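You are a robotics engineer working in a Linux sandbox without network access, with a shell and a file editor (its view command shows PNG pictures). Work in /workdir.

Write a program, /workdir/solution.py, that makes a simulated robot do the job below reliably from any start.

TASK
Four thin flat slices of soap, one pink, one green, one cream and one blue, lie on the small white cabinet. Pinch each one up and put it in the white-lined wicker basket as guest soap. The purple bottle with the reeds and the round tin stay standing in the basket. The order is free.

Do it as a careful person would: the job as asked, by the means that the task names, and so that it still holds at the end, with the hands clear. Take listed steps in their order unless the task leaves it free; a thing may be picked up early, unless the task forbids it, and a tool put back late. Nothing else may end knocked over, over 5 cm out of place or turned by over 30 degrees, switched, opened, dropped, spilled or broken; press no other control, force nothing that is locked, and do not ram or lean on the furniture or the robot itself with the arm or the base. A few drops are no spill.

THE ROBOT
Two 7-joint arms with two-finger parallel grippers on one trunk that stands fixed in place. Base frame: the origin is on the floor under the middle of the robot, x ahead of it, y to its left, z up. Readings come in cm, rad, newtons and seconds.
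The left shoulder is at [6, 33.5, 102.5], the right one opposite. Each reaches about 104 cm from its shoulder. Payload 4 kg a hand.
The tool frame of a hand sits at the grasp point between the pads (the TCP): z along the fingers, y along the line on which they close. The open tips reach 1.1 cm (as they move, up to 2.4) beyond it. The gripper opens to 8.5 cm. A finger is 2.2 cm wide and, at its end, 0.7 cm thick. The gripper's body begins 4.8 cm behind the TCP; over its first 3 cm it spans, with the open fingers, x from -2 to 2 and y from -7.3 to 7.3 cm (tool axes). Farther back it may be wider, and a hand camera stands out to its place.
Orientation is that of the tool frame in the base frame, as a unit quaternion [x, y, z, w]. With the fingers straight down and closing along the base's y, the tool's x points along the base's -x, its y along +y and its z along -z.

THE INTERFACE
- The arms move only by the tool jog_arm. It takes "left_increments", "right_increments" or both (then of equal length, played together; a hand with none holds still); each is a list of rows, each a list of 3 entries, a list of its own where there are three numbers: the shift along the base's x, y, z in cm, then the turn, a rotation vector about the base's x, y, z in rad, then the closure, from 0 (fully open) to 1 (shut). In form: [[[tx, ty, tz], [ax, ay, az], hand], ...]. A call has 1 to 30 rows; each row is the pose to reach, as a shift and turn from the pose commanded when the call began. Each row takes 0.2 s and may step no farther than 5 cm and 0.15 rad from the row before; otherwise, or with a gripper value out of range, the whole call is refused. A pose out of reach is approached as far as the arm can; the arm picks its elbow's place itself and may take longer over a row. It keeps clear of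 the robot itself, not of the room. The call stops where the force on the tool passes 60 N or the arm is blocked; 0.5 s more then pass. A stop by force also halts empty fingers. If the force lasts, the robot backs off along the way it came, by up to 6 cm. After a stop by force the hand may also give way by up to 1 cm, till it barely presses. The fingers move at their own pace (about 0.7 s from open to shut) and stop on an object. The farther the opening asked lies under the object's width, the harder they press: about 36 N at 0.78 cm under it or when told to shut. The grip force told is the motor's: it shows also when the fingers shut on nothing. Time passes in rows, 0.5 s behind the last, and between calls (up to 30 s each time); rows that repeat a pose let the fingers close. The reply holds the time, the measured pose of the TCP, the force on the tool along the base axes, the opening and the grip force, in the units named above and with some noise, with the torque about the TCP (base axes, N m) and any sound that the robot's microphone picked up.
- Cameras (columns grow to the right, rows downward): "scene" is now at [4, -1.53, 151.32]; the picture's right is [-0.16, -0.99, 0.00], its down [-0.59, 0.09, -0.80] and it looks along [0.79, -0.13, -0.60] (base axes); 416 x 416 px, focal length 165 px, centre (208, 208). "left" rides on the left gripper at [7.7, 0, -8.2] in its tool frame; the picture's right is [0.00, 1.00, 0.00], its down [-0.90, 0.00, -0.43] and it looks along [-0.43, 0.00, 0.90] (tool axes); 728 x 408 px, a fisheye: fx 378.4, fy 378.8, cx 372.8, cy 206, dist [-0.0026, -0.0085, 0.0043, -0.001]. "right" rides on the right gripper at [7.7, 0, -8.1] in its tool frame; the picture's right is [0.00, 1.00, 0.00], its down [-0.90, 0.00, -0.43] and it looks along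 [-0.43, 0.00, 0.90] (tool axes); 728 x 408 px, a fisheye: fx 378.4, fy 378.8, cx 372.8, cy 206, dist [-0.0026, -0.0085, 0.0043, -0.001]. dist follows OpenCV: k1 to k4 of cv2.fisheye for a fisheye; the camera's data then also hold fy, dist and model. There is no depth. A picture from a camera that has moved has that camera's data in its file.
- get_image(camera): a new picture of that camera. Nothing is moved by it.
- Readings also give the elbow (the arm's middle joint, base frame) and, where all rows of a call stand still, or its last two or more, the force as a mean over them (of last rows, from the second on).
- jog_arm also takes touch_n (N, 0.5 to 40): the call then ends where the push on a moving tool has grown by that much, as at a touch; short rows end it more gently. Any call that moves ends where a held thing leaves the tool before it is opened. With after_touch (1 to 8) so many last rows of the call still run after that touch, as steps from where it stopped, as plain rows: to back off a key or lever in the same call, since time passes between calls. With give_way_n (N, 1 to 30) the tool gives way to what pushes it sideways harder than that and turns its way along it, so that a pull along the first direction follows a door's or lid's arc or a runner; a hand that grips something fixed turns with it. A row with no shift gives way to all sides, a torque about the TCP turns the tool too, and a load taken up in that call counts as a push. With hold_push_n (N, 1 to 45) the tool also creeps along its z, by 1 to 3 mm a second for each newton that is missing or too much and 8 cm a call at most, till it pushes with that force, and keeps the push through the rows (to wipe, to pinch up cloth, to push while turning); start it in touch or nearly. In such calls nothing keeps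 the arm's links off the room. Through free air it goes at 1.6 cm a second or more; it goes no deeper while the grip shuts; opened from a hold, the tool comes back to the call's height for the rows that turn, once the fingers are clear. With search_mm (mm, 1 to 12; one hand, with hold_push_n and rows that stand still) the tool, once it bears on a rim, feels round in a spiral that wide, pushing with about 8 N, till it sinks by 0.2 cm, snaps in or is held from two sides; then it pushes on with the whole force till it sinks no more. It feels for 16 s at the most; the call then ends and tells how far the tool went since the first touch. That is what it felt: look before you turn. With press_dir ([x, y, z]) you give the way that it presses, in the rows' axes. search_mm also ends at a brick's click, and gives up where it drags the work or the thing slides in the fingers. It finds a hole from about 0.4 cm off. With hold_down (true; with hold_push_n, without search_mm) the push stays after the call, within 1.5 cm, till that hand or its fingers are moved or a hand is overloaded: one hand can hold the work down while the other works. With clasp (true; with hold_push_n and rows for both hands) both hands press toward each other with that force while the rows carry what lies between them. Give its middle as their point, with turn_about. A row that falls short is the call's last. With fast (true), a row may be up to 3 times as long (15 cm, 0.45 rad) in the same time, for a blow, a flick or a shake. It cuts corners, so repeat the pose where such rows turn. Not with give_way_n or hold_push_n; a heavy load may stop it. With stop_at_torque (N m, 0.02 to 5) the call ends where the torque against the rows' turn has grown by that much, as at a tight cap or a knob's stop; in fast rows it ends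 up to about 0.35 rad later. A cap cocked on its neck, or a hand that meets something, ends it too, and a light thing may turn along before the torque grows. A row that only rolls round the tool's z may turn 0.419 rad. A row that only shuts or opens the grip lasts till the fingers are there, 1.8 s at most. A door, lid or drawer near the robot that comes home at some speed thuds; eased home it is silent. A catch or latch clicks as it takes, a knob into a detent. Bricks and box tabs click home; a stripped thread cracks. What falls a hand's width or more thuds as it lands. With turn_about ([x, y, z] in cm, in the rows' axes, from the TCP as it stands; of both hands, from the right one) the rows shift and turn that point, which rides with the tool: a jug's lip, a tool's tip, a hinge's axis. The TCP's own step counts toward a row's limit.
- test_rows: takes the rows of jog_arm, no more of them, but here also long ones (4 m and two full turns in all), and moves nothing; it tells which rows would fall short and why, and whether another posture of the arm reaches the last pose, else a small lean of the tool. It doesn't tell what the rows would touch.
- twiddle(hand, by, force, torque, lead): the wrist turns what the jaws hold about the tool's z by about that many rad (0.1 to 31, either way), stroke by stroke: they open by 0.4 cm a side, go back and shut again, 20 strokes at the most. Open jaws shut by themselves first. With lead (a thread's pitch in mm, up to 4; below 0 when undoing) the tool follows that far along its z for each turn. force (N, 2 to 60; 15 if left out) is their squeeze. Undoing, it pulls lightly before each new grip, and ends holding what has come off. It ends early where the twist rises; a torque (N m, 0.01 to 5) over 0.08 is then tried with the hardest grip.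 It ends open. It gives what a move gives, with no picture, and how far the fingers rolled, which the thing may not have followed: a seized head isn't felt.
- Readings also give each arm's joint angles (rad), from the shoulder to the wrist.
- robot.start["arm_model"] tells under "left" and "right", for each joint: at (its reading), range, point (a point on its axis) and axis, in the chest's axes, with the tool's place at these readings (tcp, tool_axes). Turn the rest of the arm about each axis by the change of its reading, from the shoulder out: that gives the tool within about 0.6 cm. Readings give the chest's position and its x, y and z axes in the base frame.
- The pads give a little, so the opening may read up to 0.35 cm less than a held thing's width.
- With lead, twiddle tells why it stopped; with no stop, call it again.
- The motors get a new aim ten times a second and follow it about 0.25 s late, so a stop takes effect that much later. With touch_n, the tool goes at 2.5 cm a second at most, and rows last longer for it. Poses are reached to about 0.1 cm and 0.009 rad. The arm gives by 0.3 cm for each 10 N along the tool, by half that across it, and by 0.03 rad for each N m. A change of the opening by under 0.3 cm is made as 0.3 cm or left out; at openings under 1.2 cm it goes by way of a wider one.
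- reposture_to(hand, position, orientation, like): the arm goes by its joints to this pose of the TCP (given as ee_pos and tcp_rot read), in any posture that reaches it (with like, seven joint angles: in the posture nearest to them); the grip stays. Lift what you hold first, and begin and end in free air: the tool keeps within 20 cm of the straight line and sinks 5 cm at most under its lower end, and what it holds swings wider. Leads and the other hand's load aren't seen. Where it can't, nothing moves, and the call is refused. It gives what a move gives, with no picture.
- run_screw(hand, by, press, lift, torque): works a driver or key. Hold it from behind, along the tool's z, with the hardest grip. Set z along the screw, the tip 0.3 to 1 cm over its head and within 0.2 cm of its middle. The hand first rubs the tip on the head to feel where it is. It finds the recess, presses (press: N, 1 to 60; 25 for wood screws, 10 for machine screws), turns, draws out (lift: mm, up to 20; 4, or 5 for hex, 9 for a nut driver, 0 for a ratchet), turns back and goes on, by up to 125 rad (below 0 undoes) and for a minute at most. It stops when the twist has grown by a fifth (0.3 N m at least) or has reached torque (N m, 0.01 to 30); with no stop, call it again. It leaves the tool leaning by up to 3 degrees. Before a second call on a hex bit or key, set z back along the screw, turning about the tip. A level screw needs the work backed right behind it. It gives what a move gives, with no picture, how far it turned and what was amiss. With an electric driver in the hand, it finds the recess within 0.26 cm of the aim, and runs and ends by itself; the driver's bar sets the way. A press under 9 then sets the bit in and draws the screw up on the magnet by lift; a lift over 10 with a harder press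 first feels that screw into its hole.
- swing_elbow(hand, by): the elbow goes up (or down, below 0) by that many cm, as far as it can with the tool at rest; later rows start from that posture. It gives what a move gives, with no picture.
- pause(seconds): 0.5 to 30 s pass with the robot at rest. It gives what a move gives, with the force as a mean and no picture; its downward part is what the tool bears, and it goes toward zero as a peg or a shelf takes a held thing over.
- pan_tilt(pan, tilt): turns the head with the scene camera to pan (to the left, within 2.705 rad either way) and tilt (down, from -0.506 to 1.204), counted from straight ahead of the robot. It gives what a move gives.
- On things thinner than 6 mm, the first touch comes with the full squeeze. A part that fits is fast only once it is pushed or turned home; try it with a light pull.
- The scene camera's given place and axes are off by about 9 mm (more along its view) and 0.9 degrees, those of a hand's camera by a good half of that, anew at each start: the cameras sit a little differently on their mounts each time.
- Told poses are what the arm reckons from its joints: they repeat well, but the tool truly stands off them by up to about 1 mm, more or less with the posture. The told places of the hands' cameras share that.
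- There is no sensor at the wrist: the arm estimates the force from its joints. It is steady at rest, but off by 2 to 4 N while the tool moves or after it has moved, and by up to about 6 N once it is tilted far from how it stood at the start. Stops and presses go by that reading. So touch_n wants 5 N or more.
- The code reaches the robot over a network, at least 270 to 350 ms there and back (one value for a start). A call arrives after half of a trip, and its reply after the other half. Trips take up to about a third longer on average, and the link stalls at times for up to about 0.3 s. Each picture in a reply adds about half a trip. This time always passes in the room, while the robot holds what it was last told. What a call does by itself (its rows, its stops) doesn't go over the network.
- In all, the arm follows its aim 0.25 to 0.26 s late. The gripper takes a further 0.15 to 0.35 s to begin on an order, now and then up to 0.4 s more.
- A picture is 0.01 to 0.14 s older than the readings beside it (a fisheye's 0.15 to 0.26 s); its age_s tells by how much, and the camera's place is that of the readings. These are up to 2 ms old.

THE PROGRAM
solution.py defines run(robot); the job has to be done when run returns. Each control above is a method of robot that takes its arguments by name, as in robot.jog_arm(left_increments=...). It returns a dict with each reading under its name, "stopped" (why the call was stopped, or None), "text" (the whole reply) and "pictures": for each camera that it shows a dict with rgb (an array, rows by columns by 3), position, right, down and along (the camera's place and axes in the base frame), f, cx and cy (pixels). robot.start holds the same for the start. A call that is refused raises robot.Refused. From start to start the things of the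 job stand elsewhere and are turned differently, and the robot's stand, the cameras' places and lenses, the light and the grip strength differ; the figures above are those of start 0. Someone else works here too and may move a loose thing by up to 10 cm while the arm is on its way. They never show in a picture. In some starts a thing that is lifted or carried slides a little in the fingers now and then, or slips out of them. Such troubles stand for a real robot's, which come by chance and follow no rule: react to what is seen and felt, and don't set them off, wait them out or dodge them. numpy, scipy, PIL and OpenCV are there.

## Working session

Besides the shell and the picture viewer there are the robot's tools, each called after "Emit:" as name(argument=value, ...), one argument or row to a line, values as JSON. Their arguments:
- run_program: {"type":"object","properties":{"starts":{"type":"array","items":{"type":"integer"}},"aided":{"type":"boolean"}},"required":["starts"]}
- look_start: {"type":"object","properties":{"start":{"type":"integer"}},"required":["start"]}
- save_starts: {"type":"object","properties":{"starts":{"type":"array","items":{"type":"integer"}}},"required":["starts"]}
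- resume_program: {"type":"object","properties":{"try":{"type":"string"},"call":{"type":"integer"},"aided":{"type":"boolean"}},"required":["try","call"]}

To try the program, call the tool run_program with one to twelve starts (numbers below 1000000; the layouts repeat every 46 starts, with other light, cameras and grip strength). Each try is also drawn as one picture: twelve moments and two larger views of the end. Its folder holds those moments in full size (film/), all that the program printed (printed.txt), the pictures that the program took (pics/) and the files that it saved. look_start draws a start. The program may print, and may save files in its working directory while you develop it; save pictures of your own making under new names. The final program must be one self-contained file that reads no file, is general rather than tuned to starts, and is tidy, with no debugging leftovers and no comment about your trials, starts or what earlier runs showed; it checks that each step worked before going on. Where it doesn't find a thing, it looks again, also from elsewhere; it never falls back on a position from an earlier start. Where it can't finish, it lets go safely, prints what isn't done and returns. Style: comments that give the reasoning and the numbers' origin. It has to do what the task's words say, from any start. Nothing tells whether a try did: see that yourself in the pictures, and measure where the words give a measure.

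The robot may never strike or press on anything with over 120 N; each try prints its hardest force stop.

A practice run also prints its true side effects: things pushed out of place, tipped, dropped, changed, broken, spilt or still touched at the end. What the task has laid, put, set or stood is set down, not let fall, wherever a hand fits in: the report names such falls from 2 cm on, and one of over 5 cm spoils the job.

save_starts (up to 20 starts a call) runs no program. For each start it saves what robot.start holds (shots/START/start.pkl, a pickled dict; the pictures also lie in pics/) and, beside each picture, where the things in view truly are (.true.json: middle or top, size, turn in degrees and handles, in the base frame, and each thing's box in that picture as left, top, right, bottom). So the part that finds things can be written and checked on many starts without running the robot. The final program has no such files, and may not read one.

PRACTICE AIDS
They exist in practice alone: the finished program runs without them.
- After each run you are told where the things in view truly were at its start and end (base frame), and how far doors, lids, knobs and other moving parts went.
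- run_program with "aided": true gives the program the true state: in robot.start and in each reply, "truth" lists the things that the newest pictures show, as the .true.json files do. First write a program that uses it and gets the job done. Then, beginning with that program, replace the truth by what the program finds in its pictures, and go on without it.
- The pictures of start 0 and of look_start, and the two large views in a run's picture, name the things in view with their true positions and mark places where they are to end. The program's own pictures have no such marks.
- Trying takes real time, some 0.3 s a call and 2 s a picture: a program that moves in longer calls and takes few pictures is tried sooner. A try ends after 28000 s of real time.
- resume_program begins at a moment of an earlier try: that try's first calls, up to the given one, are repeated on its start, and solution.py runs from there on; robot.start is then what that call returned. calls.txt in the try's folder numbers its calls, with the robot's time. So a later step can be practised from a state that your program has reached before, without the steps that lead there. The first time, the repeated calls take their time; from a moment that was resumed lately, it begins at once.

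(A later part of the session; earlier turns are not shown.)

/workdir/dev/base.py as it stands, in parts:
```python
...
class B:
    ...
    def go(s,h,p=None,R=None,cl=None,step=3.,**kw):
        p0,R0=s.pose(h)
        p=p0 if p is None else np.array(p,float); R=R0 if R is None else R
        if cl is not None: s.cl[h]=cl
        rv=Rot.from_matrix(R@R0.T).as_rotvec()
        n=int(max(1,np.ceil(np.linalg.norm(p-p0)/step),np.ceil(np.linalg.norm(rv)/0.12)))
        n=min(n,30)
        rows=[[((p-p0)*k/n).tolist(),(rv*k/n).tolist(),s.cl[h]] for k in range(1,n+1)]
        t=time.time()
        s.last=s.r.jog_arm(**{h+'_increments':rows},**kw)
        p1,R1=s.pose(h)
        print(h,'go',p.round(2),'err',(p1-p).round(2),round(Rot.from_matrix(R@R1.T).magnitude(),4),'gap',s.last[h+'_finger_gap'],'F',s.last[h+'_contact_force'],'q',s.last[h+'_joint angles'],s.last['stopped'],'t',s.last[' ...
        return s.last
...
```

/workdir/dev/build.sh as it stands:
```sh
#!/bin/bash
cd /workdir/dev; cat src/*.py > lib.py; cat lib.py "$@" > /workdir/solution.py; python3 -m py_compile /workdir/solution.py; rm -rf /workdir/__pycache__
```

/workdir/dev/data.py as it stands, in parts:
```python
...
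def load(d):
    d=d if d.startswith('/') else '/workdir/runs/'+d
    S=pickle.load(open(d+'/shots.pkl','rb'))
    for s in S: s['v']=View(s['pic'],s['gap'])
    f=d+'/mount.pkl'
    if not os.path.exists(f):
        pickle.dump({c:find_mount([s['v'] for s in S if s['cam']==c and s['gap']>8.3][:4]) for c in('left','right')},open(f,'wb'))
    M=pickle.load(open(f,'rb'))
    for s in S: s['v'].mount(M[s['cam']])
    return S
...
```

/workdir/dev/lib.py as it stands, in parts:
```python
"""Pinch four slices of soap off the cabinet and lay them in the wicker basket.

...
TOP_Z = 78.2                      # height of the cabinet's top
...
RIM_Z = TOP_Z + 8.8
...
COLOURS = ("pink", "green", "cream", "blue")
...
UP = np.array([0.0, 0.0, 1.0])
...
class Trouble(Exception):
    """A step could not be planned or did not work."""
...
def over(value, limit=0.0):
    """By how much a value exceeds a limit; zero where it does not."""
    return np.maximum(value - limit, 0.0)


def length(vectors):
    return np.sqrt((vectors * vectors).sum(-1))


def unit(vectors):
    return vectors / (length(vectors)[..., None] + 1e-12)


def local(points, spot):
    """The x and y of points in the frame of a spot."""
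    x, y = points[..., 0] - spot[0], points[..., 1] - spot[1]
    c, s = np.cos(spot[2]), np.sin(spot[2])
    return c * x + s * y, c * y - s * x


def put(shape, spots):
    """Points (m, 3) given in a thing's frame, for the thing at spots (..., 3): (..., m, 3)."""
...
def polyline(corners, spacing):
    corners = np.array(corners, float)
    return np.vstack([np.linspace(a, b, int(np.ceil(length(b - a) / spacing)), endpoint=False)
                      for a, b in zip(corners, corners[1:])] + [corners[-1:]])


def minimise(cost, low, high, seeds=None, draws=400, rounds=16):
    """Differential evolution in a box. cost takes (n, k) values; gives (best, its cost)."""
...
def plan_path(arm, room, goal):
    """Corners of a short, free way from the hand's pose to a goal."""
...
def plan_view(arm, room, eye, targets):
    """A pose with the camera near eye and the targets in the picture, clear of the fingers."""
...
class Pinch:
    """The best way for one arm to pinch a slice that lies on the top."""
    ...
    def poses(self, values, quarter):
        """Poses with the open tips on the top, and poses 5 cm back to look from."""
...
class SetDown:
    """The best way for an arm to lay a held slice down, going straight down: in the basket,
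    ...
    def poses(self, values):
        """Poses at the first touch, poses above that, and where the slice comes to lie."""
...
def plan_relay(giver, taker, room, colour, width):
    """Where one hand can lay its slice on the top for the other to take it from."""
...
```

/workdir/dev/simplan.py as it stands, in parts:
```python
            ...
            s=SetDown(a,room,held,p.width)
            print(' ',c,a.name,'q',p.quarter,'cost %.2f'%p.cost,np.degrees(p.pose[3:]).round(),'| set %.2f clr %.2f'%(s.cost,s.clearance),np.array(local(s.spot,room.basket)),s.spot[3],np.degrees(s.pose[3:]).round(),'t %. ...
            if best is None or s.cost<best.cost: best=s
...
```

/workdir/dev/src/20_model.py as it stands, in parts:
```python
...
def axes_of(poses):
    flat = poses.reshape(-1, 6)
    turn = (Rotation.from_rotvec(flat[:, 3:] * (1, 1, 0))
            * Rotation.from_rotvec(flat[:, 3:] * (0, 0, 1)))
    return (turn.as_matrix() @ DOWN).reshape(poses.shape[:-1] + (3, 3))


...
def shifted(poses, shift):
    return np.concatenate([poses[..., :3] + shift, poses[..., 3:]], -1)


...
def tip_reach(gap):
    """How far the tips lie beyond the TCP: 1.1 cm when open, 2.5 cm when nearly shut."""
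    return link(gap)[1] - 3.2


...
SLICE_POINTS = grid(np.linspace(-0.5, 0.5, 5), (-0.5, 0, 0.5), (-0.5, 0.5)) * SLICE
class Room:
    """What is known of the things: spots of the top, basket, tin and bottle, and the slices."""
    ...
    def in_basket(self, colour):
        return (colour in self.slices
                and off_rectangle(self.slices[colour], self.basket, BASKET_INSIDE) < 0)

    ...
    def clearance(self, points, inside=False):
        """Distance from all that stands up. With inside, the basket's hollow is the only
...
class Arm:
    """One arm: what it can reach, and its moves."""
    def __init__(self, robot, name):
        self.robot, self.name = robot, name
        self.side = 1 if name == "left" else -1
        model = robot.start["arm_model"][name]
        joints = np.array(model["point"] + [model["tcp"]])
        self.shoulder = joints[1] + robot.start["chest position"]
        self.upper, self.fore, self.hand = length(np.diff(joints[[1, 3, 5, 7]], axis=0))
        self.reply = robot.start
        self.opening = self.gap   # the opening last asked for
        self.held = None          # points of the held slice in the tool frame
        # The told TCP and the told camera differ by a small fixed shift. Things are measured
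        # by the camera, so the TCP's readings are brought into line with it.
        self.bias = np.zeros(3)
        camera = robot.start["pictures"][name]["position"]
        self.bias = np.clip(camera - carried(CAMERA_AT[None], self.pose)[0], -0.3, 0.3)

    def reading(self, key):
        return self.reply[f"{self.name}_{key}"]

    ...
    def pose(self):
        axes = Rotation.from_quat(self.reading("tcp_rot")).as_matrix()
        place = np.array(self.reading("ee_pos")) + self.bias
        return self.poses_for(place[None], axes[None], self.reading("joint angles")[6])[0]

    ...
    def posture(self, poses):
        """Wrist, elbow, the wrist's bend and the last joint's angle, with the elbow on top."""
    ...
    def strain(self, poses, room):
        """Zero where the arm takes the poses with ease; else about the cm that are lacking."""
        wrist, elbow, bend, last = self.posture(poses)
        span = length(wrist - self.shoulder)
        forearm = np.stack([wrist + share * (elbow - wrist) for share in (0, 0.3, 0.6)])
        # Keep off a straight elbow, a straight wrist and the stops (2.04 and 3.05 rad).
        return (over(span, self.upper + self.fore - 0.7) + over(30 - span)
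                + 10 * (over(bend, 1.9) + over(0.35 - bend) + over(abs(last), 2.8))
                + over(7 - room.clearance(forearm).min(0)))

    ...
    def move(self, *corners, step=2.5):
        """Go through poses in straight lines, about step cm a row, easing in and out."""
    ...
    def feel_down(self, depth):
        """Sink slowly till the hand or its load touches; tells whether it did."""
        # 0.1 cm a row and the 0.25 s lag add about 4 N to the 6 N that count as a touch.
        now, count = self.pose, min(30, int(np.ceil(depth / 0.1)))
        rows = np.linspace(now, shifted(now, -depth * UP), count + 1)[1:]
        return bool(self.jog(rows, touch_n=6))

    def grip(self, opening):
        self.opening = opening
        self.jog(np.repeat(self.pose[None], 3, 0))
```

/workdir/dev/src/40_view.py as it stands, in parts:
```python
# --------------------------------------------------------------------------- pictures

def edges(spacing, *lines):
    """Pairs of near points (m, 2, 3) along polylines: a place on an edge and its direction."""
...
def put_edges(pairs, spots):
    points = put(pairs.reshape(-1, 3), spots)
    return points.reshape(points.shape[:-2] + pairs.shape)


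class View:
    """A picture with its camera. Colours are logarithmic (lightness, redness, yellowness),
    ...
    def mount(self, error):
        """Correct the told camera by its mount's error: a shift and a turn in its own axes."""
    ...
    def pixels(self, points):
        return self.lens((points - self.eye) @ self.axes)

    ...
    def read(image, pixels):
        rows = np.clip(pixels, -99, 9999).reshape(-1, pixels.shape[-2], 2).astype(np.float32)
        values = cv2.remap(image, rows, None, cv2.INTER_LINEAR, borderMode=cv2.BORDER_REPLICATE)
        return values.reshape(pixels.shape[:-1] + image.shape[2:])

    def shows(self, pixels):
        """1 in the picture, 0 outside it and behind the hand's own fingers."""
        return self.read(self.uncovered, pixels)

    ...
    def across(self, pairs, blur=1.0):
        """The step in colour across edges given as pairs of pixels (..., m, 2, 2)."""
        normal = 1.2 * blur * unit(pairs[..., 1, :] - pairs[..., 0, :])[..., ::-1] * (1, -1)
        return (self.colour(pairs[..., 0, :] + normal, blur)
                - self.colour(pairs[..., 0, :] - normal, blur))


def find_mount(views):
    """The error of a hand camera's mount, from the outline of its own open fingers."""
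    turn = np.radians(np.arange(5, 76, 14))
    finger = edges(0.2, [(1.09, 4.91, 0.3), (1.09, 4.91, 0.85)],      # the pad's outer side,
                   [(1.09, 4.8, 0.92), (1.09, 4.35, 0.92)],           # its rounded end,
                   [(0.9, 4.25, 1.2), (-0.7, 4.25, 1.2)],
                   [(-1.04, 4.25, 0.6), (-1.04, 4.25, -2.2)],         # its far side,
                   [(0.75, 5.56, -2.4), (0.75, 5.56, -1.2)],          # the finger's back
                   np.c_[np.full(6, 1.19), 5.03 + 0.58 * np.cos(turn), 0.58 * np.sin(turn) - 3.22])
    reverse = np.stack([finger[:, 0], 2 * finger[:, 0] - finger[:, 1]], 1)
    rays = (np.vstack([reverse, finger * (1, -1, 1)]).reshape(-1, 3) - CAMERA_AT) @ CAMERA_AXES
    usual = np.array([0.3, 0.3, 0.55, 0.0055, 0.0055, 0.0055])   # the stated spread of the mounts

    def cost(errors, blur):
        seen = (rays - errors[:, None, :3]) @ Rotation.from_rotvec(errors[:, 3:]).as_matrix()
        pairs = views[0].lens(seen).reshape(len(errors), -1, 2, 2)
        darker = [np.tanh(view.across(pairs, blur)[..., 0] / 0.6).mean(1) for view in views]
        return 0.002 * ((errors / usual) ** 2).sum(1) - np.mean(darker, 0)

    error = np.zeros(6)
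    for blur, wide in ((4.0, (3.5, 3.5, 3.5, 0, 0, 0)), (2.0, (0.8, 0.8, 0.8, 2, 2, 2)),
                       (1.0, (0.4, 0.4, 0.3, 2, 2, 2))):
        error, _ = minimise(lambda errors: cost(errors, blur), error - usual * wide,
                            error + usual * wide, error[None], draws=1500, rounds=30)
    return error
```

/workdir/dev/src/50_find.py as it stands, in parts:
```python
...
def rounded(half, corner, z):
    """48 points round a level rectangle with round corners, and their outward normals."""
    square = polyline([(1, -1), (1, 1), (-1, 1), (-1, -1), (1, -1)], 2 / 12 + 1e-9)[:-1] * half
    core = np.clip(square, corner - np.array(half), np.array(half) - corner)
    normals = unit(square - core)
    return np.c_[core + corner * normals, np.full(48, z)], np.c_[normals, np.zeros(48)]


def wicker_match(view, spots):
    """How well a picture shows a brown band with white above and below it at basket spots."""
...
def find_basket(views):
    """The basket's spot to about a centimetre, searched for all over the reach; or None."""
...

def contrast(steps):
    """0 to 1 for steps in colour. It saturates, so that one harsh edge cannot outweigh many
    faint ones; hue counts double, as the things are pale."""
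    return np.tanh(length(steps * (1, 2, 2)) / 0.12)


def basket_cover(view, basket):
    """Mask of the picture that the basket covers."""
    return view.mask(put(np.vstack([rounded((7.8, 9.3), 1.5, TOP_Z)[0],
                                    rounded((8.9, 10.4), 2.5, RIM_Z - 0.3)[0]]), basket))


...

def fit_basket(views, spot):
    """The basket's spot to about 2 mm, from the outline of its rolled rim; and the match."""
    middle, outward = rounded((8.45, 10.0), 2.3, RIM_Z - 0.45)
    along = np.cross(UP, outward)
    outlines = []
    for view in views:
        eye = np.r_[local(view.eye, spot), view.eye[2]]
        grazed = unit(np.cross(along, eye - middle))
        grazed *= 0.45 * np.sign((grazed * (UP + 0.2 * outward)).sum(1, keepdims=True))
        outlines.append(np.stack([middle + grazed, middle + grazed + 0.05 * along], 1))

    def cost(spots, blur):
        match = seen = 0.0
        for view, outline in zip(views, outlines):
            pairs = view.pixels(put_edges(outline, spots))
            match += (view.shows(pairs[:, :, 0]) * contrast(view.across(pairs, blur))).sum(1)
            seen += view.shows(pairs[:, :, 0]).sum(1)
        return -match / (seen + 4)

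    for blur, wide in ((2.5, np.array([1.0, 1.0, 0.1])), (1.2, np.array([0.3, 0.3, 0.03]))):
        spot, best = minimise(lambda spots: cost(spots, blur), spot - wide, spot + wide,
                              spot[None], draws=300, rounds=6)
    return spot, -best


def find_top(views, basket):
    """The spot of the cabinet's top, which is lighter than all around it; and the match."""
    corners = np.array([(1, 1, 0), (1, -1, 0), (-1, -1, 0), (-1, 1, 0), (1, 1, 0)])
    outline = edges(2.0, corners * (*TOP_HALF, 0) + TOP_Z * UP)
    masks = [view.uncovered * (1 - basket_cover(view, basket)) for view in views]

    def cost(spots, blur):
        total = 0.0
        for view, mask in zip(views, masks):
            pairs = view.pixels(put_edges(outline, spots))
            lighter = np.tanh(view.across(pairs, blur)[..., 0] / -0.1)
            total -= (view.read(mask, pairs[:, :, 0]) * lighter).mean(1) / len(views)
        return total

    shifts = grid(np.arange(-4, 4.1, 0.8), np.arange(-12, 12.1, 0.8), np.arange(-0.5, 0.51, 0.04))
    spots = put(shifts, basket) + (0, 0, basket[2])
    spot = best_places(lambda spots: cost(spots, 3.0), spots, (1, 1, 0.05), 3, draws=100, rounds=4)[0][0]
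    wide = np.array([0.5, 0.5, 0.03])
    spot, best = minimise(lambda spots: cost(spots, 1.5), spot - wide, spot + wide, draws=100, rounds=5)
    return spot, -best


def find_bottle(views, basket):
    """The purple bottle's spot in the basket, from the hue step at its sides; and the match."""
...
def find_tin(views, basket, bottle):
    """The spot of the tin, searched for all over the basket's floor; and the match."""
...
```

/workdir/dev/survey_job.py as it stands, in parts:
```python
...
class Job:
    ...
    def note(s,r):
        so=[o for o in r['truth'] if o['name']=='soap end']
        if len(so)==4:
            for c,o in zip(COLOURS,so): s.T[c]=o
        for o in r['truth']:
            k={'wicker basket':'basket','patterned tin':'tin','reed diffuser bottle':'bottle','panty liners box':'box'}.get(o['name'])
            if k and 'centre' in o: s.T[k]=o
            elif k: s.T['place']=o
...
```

```bash
cd /workdir/dev && python3 - <<'E'
s=open('src/50_find.py').read()
a=s.index('def contrast'); b=s.index('def basket_cover')
s=s[:a]+s[b:]
a=s.index('def fit_basket'); b=s.index('def find_top')
s=s[:a]+'''def rim_match(views, spots):
    """How well the pictures show the outline of the basket's rolled rim at nearby spots."""
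    middle, outward = rounded((8.45, 10.15), 2.25, RIM_Z - 0.55)
    along, match, seen = np.cross(UP, outward), 0.0, 4.0
    for view in views:
        grazed = unit(np.cross(along, np.r_[local(view.eye, spots[0]), view.eye[2]] - middle))
        grazed *= 0.55 * np.sign((grazed * (UP + 0.15 * outward)).sum(1, keepdims=True))
        outline = np.stack([middle + grazed, middle + grazed + 0.05 * along], 1)
        pairs = view.pixels(put_edges(outline, spots))
        visible = view.shows(pairs[:, :, 0])
        match, seen = match + (visible * view.edge(pairs)).sum(1), seen + visible.sum(1)
    return match / seen


def fit_basket(views, spot):
    """The basket's spot to about 2 mm, from its rim and its wicker together."""
    wide = np.array([1.0, 1.0, 0.1])
    return minimise(lambda spots: -rim_match(views, spots)
                    - sum(wicker_match(view, spots) for view in views) / len(views),
                    spot - wide, spot + wide, spot[None], draws=500, rounds=8)[0]


'''+s[b:]
s=s.replace("contrast(view.across(pairs, blur))","view.edge(pairs, blur)")
open('src/50_find.py','w').write(s)
s=open('src/40_view.py').read()
s=s.replace('''

def find_mount''','''
    def edge(self, pairs, blur=1.2):
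        """0 to 1 for a sharp step across edges. Smooth shading, whose step grows with the
        blur, gives 0. It saturates, so that one harsh edge cannot outweigh many faint ones."""
        fine, coarse = (length(self.across(pairs, size) * (1, 2, 2)) for size in (blur, 2 * blur))
        return np.tanh(over(2 * fine - coarse) / 0.08)


def find_mount''')
open('src/40_view.py','w').write(s)
s=open('src/20_model.py').read()
s=s.replace('''        self.held = None          # points of the held slice in the tool frame
''','''        self.held = None          # points of the held slice in the tool frame
        self.keep_off = np.full((1, 3), 500.0)   # points along the other arm, where that rests
''')
s=s.replace('''        forearm = np.stack([wrist + share * (elbow - wrist) for share in (0, 0.3, 0.6)])
''','''        forearm = np.stack([wrist + share * (elbow - wrist) for share in (0, 0.3, 0.6)])
        apart = length(np.stack([*forearm, poses[..., :3]])[..., None, :] - self.keep_off)
''')
s=s.replace('''                + over(7 - room.clearance(forearm).min(0)))''','''                + over(7 - room.clearance(forearm).min(0)) + over(20 - apart.min((0, -1))))''')
open('src/20_model.py','w').write(s)
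E
cat > truth_job.py <<'E'


import pickle, time
np.set_printoptions(precision=2,suppress=True,linewidth=200)
LOG=open('log.txt','w')
def log(*a): print(*a,file=LOG,flush=True)
class Job:
    def __init__(s,robot):
        s.robot=robot; s.room=Room(); s.arms=[Arm(robot,n) for n in('left','right')]; s.shots=[]; s.T={}; s.views={a:[] for a in s.arms}; s.mount={a:np.zeros(6) for a in s.arms}
        s.note(robot.start)
        for a in s.arms: s.keep(a,'start',robot.start)
    def note(s,r):
        so=[o for o in r['truth'] if o['name']=='soap end']
        if len(so)==4:
            for c,o in zip(COLOURS,so): s.T[c]=o
        else: log('only',len(so),'soaps',so)
        for o in r['truth']:
            k={'wicker basket':'basket','patterned tin':'tin','reed diffuser bottle':'bottle'}.get(o['name'])
            if k and 'centre' in o: s.T[k]=o
    def keep(s,a,tag,r):
        s.shots.append(dict(cam=a.name,tag=tag,pic=dict(r['pictures'][a.name]),gap=a.gap,pose=a.pose,truth=dict(s.T),held=a.held))
        v=View(r['pictures'][a.name],a.gap); v.mount(s.mount[a]); s.views[a].append(v); return v
    def look(s,a,tag):
        r=s.robot.get_image(camera=a.name); s.note(r); return s.keep(a,tag,r)
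    def go(s,a,p): a.move(*plan_path(a,s.room,p))
    def park(s,a):
        if length(a.pose[:3]-a.rest[:3])>3: s.go(a,a.rest)
    def sp(s,k): o=s.T[k]; return np.array([*o['centre'][:2],np.radians(o['yaw'])])
    def sync(s,but=None):
        for c in COLOURS:
            if c!=but: s.room.slices[c]=np.r_[s.sp(c),s.T[c]['centre'][2]-.5]
    def survey(s):
        room=s.room
        b,sc=find_basket([View(s.robot.start['pictures']['scene'])]+sum(s.views.values(),[])); log('coarse',b,sc)
        for a,o in zip(s.arms,s.arms[::-1]):
            az=b[2]/2+a.side*.4; d=np.array([np.cos(az),np.sin(az),0])
            a.rest=np.r_[a.shoulder+33*d+8*UP,-.5*np.cross(UP,d)[:2],az+a.side*np.pi]; w,e=a.posture(a.rest)[:2]; o.keep_off=polyline([a.rest[:3],w,e],10)
        for a in s.arms:
            eye,*tg=put([(-28,a.side*20-4,112),(0,-20,79),(0,14,79)],b)
            p,c=plan_view(a,room,eye,np.array(tg)); log('view',p,c)
            s.park(s.arms[a is s.arms[0]]); s.go(a,p); s.look(a,'far')
            s.mount[a]=find_mount(s.views[a])
            for v in s.views[a]: v.mount(s.mount[a])
        V=sum(s.views.values(),[])
        b,sc=find_basket(V); log('basket',b,sc)
        room.basket=b; V=[V[1],V[3]]
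        for eye,*tg in [((-15,-17,103),(0,-20,79),(0,-2,82)),((-3,-16,110),(0,-20,79),(0,0,82)),((-15,15,103),(0,14,79),(0,-2,82)),((-2,13,110),(0,14,79),(0,-4,82)),((-3,4,112),(0,10,84),(0,-10,84))]:
            eye,*tg=put([eye,*tg],b)
            o=[(plan_view(a,room,eye,np.array(tg)),a) for a in s.arms]; (p,c),a=min(o,key=lambda x:x[0][1]+.05*length(x[1].shoulder-eye)); log('view',a.name,p,c)
            s.park(s.arms[a is s.arms[0]]); s.go(a,p); V.append(s.look(a,'survey'))
        room.basket=fit_basket(V,b); room.top,m1=find_top(V,room.basket); room.bottle,m2=find_bottle(V,room.basket); room.tin,m3=find_tin(V[2:],room.basket,room.bottle)
        log('top',room.top,m1,m2,m3,*[getattr(room,k)-s.sp(k) for k in('basket','bottle','tin') if k in s.T])
    def run(s):
        room=s.room; s.survey(); s.sync()
        for k in range(14):
            todo=[c for c in COLOURS if not room.in_basket(c) and room.slices[c][3]>70]
            if not todo: break
            lay={a:SetDown(a,room,SLICE_POINTS+(0,0,2.05),2.6).cost for a in s.arms}
            taker=min(lay,key=lay.get); relay={a:lay[a]>lay[taker]+2.0 for a in s.arms}
            P=[Pinch(a,room,c,room.slices[c]) for a in s.arms for c in todo]
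            p=min(P,key=lambda p:p.cost+min(lay[p.arm],lay[taker]+2.0))
            log('== t',p.arm.reply['time_s'],p.colour,p.arm.name,'q',p.quarter,'cost %.2f'%p.cost,np.degrees(p.pose[3:]),'lay',np.array(list(lay.values())),'relay',relay[p.arm])
            try: s.handle(p,taker if relay[p.arm] else None)
            except Trouble as e:
                a=p.arm; log('TROUBLE',e,a.reply['text'][:200] if a.reply['stopped'] else '',a.reading('joint angles'),a.gap); a.held=None; a.grip(p.opening); s.look(a,'lost'); s.sync(); log(s.T[p.colour])
        for a in s.arms: s.park(a)
    def handle(s,p,taker):
        a,c,room=p.arm,p.colour,s.room
        s.park(s.arms[a is s.arms[0]])
        old=dict(s.T); a.opening=p.opening; s.go(a,p.hover); s.look(a,'hover '+c); s.sync()
        for k in old:
            if length(np.array(old[k]['centre'])-s.T[k]['centre'])>.3: log('MOVED',k,old[k],s.T[k])
        if length(room.slices[c][:2]-p.spot[:2])>.3: return
        a.move(shifted(p.pose,1.0*UP),shifted(p.pose,.6*UP),step=1.0)
        t=a.feel_down(1.2); log(' touch',t,a.pose-p.pose,a.reading('contact_force'),a.reading('joint angles'))
        a.move(shifted(a.pose,(tip_reach(p.width)-tip_reach(p.opening)+.08)*UP)); log(' up',a.pose-p.pose,a.reading('contact_force'))
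        s.look(a,'down '+c)
        a.grip(p.width-.8); s.look(a,'grip '+c); log(' grip',a.gap,a.reading('gripper_force'),a.pose-p.pose,a.reading('contact_force'),s.T[c]['centre'],s.T[c]['yaw'],s.T[c]['tilt'],p.spot)
        ax=axes_of(a.pose); yaw=np.arctan2(-ax[0,1],ax[1,1])+p.quarter%2*np.pi/2
        held=(put(SLICE_POINTS,np.r_[p.spot[:2],yaw])+(TOP_Z+.5)*UP-a.pose[:3])@ax; held[:,1]-=held[:,1].mean()
        a.held=held; del room.slices[c]
        a.move(shifted(a.pose,1.2*UP),p.hover,step=1.0); s.look(a,'lifted '+c); s.inhand(a,c)
        if a.gap<p.width-.5: raise Trouble('empty')
        d=plan_relay(a,taker,room,c,p.width) if taker else SetDown(a,room,held,p.width)
        log(' set cost %.2f'%d.cost,np.array(local(d.spot,room.basket)),d.spot,np.degrees(d.pose[3:]))
        s.go(a,d.hover); s.look(a,'over '+c); s.inhand(a,c)
        a.move(shifted(d.pose,1.2*UP),step=1.0)
        t=a.feel_down(2.4); log(' touch',t,a.pose-d.pose,a.reading('contact_force'),a.reading('joint angles'))
        a.move(shifted(a.pose,.08*UP)); a.held=None; a.grip(d.opening)
        a.move(d.hover,step=1.0); s.look(a,'after '+c); s.sync()
        log(' laid',s.T[c]['centre'],s.T[c]['yaw'],s.T[c]['tilt'],'basket',s.T['basket']['centre'],s.T['basket']['yaw'],'tin',s.T['tin']['centre'],s.T['tin']['yaw'])
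        if not taker:
            eye,*tg=put([(0,6.5,104),(4,4,80),(-4,4,80)],room.basket); s.go(a,plan_view(a,room,eye,np.array(tg))[0]); s.look(a,'check '+c)
    def inhand(s,a,c): log(' inhand',(np.array(s.T[c]['centre'])-a.pose[:3])@axes_of(a.pose),'model',a.held.mean(0),'tilt',s.T[c]['tilt'],'gap',a.gap)
def run(robot):
    j=Job(robot)
    try: j.run()
    finally: pickle.dump(j.shots,open('shots.pkl','wb'))
E
./build.sh truth_job.py; cat > t.py <<'E'
from data import *
for n in (0,2,5,9,10,25,28,31):
    S=load(f'008_start{n}'); T=S[-1]['truth']; V=[s['v'] for s in S[2:]]; tb=sp(T,'basket')
    b=fit_basket(V,tb+(.5,-.4,.04)); bo,mb=find_bottle(V,b); ti,mi=find_tin(V[2:],b,bo)
    print(n,'basket',b-tb,'tin',ti-sp(T,'tin'),'%.2f'%mi,*[np.r_[(lambda r:(r[0]-sp(T,'tin'),r[1]))(find_tin([v],b,bo))] for v in V[2:]])
E
python3 t.py
```

```text
0 basket [-0.    0.17 -0.  ] tin [-0.12  0.14 -0.01] 0.68 [-0.13  0.14  0.01  0.82] [-0.46  0.16 -0.01  0.88] [0.09 0.28 0.03 0.68] [0.04 0.04 0.02 0.74] [-0.05  0.13 -0.    0.82]
2 basket [ 0.35 -0.04 -0.01] tin [ 0.03 -0.03  0.01] 0.73 [-0.01 -0.05  0.    0.82] [-0.16 -0.11  0.02  0.89] [-0.02 -0.01  0.03  0.67] [ 0.16 -0.06  0.    0.72] [ 0.04  0.03 -0.01  0.72]
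5 basket [-0.04 -0.02 -0.01] tin [0.13 0.08 0.01] 0.67 [-0.33 -0.39  0.01  0.82] [-0.07 -0.01  0.    0.86] [0.05 0.19 0.02 0.69] [0.14 0.08 0.02 0.74] [ 0.06  0.05 -0.02  0.79]
9 basket [ 0.12 -0.04 -0.02] tin [ 0.11 -0.05  0.02] 0.74 [ 0.07 -0.21  0.03  0.82] [ 0.12 -0.01  0.01  0.88] [ 0.22 -0.09  0.02  0.69] [ 0.07 -0.03  0.01  0.81] [ 0.02 -0.06  0.01  0.7 ]
10 basket [-0.03 -0.04 -0.  ] tin [-0.03 -0.02  0.  ] 0.76 [ 0.   -0.08  0.01  0.8 ] [-0.08 -0.1   0.02  0.89] [-0.07  0.06  0.03  0.76] [-0.03 -0.06 -0.01  0.77] [-0.14  0.01 -0.01  0.8 ]
25 basket [ 0.04  0.03 -0.01] tin [0.13 0.2  0.01] 0.72 [0.16 0.12 0.01 0.82] [ 0.16  0.11 -0.04  0.83] [0.07 0.21 0.02 0.65] [0.11 0.22 0.01 0.72] [ 0.18  0.29 -0.01  0.75]
28 basket [ 0.17 -0.13 -0.01] tin [ 0.11 -0.13  0.01] 0.62 [ 0.18 -0.22  0.01  0.81] [-0.01  0.23  0.01  0.89] [ 0.1  -0.18  0.01  0.62] [ 0.1  -0.12  0.    0.72] [ 0.15 -0.08  0.01  0.64]
31 basket [-0.04 -0.05 -0.01] tin [ 0.1  -0.01 -0.  ] 0.69 [-0.15 -0.25  0.02  0.78] [-0.09 -0.2   0.02  0.86] [0.1  0.07 0.03 0.69] [ 0.18 -0.02 -0.    0.71] [ 0.06  0.1  -0.02  0.79]
```

Emit:
run_program(
  starts=[0,2,5],
  aided=true,
)

```text
start 0: the program ran to its end; ended at 472 s after 203 calls; force stops 1, the hardest at 68 N; side effects: wicker basket was pushed out of place; picture: runs/009_start0/film.png
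truly, at the start (base frame, cm): soap end middle [74.8, -15.5, 78.7], turned -2.0 degrees; wicker basket top [71.5, 4.5, 78.7], turned 0.0 degrees; soap end middle [65.4, -13.0, 78.7], turned 143.0 degrees; soap end middle [71.8, -10.2, 78.7], turned 20.0 degrees; soap end middle [69.0, 16.7, 78.7], turned 90.0 degrees; diffuser flower middle [75.1, -0.6, 88.9], turned -20.0 degrees
truly, at the end (base frame, cm): soap end middle [76.1, -17.9, 78.7], turned 27.0 degrees; soap end middle [74.6, -15.7, 78.7], turned 27.0 degrees; soap end middle [79.9, 9.7, 78.7], turned 131.0 degrees; hair band middle [55.8, 54.5, 85.0], its own corners [[52.5, 54.3, 75.0], [56.7, 54.0, 74.6], [58.7, 55.8, 78.0], [54.2, 55.6, 77.5]], 11% lying open; sweatshirt middle [66.9, 61.8, 98.8], its own corners (two of the hem, then the upper outer ends) [[55.8, 74.8, 58.0], [78.8, 48.5, 69.1], [80.8, 70.3, 127.8], [69.2, 80.3, 126.9]], the middle of its top edge [73.8, 73.8, 127.8], 25% lying open; basin tap lever middle [75.0, -54.8, 92.1], turned to -0.0 degrees (shut 0.0, open 25.0); dressing gown middle [70.7, 74.8, 104.4], turned 0.0 degrees
truly, parts that move: basin tap lever turns from 0 (shut) to 25 (open) degrees: -0 at the start, -0 to -0 on the way, -0 at the end

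start 2: the program crashed; ended at 62 s after 20 calls; force stops 0; side effects: none; picture: runs/009_start2/film.png
truly, at the start (base frame, cm): soap end middle [91.4, -18.2, 78.7], turned 117.0 degrees; soap end middle [77.2, -12.7, 78.7], turned -179.0 degrees; soap end middle [89.1, -9.8, 78.7], turned -13.0 degrees; soap end middle [84.2, 16.7, 78.7], turned 90.0 degrees
truly, at the end (base frame, cm): soap end middle [91.4, -18.2, 78.7], turned 117.0 degrees; soap end middle [77.2, -12.7, 78.7], turned -179.0 degrees; soap end middle [89.1, -9.8, 78.7], turned -13.0 degrees; soap end middle [84.2, 16.7, 78.7], turned 90.0 degrees; diffuser flower middle [90.3, -0.6, 88.9], turned -20.0 degrees; diffuser reed middle [90.3, 1.3, 90.0], turned -155.0 degrees; diffuser reed middle [89.9, 0.8, 89.8], turned -110.0 degrees; diffuser reed middle [91.0, 1.3, 90.2], turned 160.0 degrees; diffuser reed middle [91.5, 0.8, 90.4], turned 115.0 degrees; diffuser reed middle [89.9, 0.1, 89.6], turned -65.0 degrees; diffuser reed middle [91.1, -0.3, 90.8], turned 25.0 degrees; diffuser reed middle [91.5, 0.2, 90.6], turned 70.0 degrees; patterned tin middle [85.7, 6.0, 82.9], turned -12.0 degrees; wicker basket middle [86.7, 4.5, 82.6], turned 3.0 degrees; reed diffuser bottle middle [90.7, 0.5, 84.1], turned -20.0 degrees
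Traceback (most recent call last):
  File "solution.py", line 961, in run
    try: j.run()
         ~~~~~^^
  File "solution.py", line 918, in run
    room=s.room; s.survey(); s.sync()
                 ~~~~~~~~^^
  File "solution.py", line 914, in survey
    s.park(s.arms[a is s.arms[0]]); s.go(a,p); V.append(s.look(a,'survey'))
                                    ~~~~^^^^^
  File "solution.py", line 889, in go
    def go(s,a,p): a.move(*plan_path(a,s.room,p))
                   ~~~~~~^^^^^^^^^^^^^^^^^^^^^^^^
  File "solution.py", line 349, in move
    raise Trouble(f"the {self.name} hand fell short ({stopped or 'out of reach'})")
<run_path>.Trouble: the left hand fell short (out of reach)

start 5: the program ran to its end; ended at 360 s after 136 calls; force stops 0; side effects: none; picture: runs/009_start5/film.png
truly, at the start (base frame, cm): soap end middle [73.9, -13.2, 78.7], turned -12.0 degrees; soap end middle [87.1, -12.5, 78.7], turned 167.0 degrees; soap end middle [73.1, -7.9, 78.7], turned 3.0 degrees; soap end middle [78.3, 21.7, 78.7], turned 90.0 degrees
truly, at the end (base frame, cm): soap end middle [85.1, 16.9, 79.2], turned -58.0 degrees; soap end middle [81.0, 16.0, 79.2], turned 86.0 degrees; soap end middle [84.9, 15.8, 80.2], turned -91.0 degrees; soap end middle [85.3, 15.6, 81.2], turned 85.0 degrees; hair band middle [60.8, 59.5, 85.0], its own corners [[57.5, 59.3, 75.0], [61.7, 59.0, 74.6], [63.7, 60.8, 78.0], [59.2, 60.6, 77.5]], 11% lying open; sweatshirt middle [71.9, 66.8, 98.8], its own corners (two of the hem, then the upper outer ends) [[60.8, 79.8, 58.0], [83.8, 53.5, 69.1], [85.8, 75.3, 127.8], [74.2, 85.3, 126.9]], the middle of its top edge [78.8, 78.8, 127.8], 25% lying open
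truly, parts that move: basin tap lever turns from 0 (shut) to 25 (open) degrees: -0 at the start, -0 to -0 on the way, -0 at the end
```

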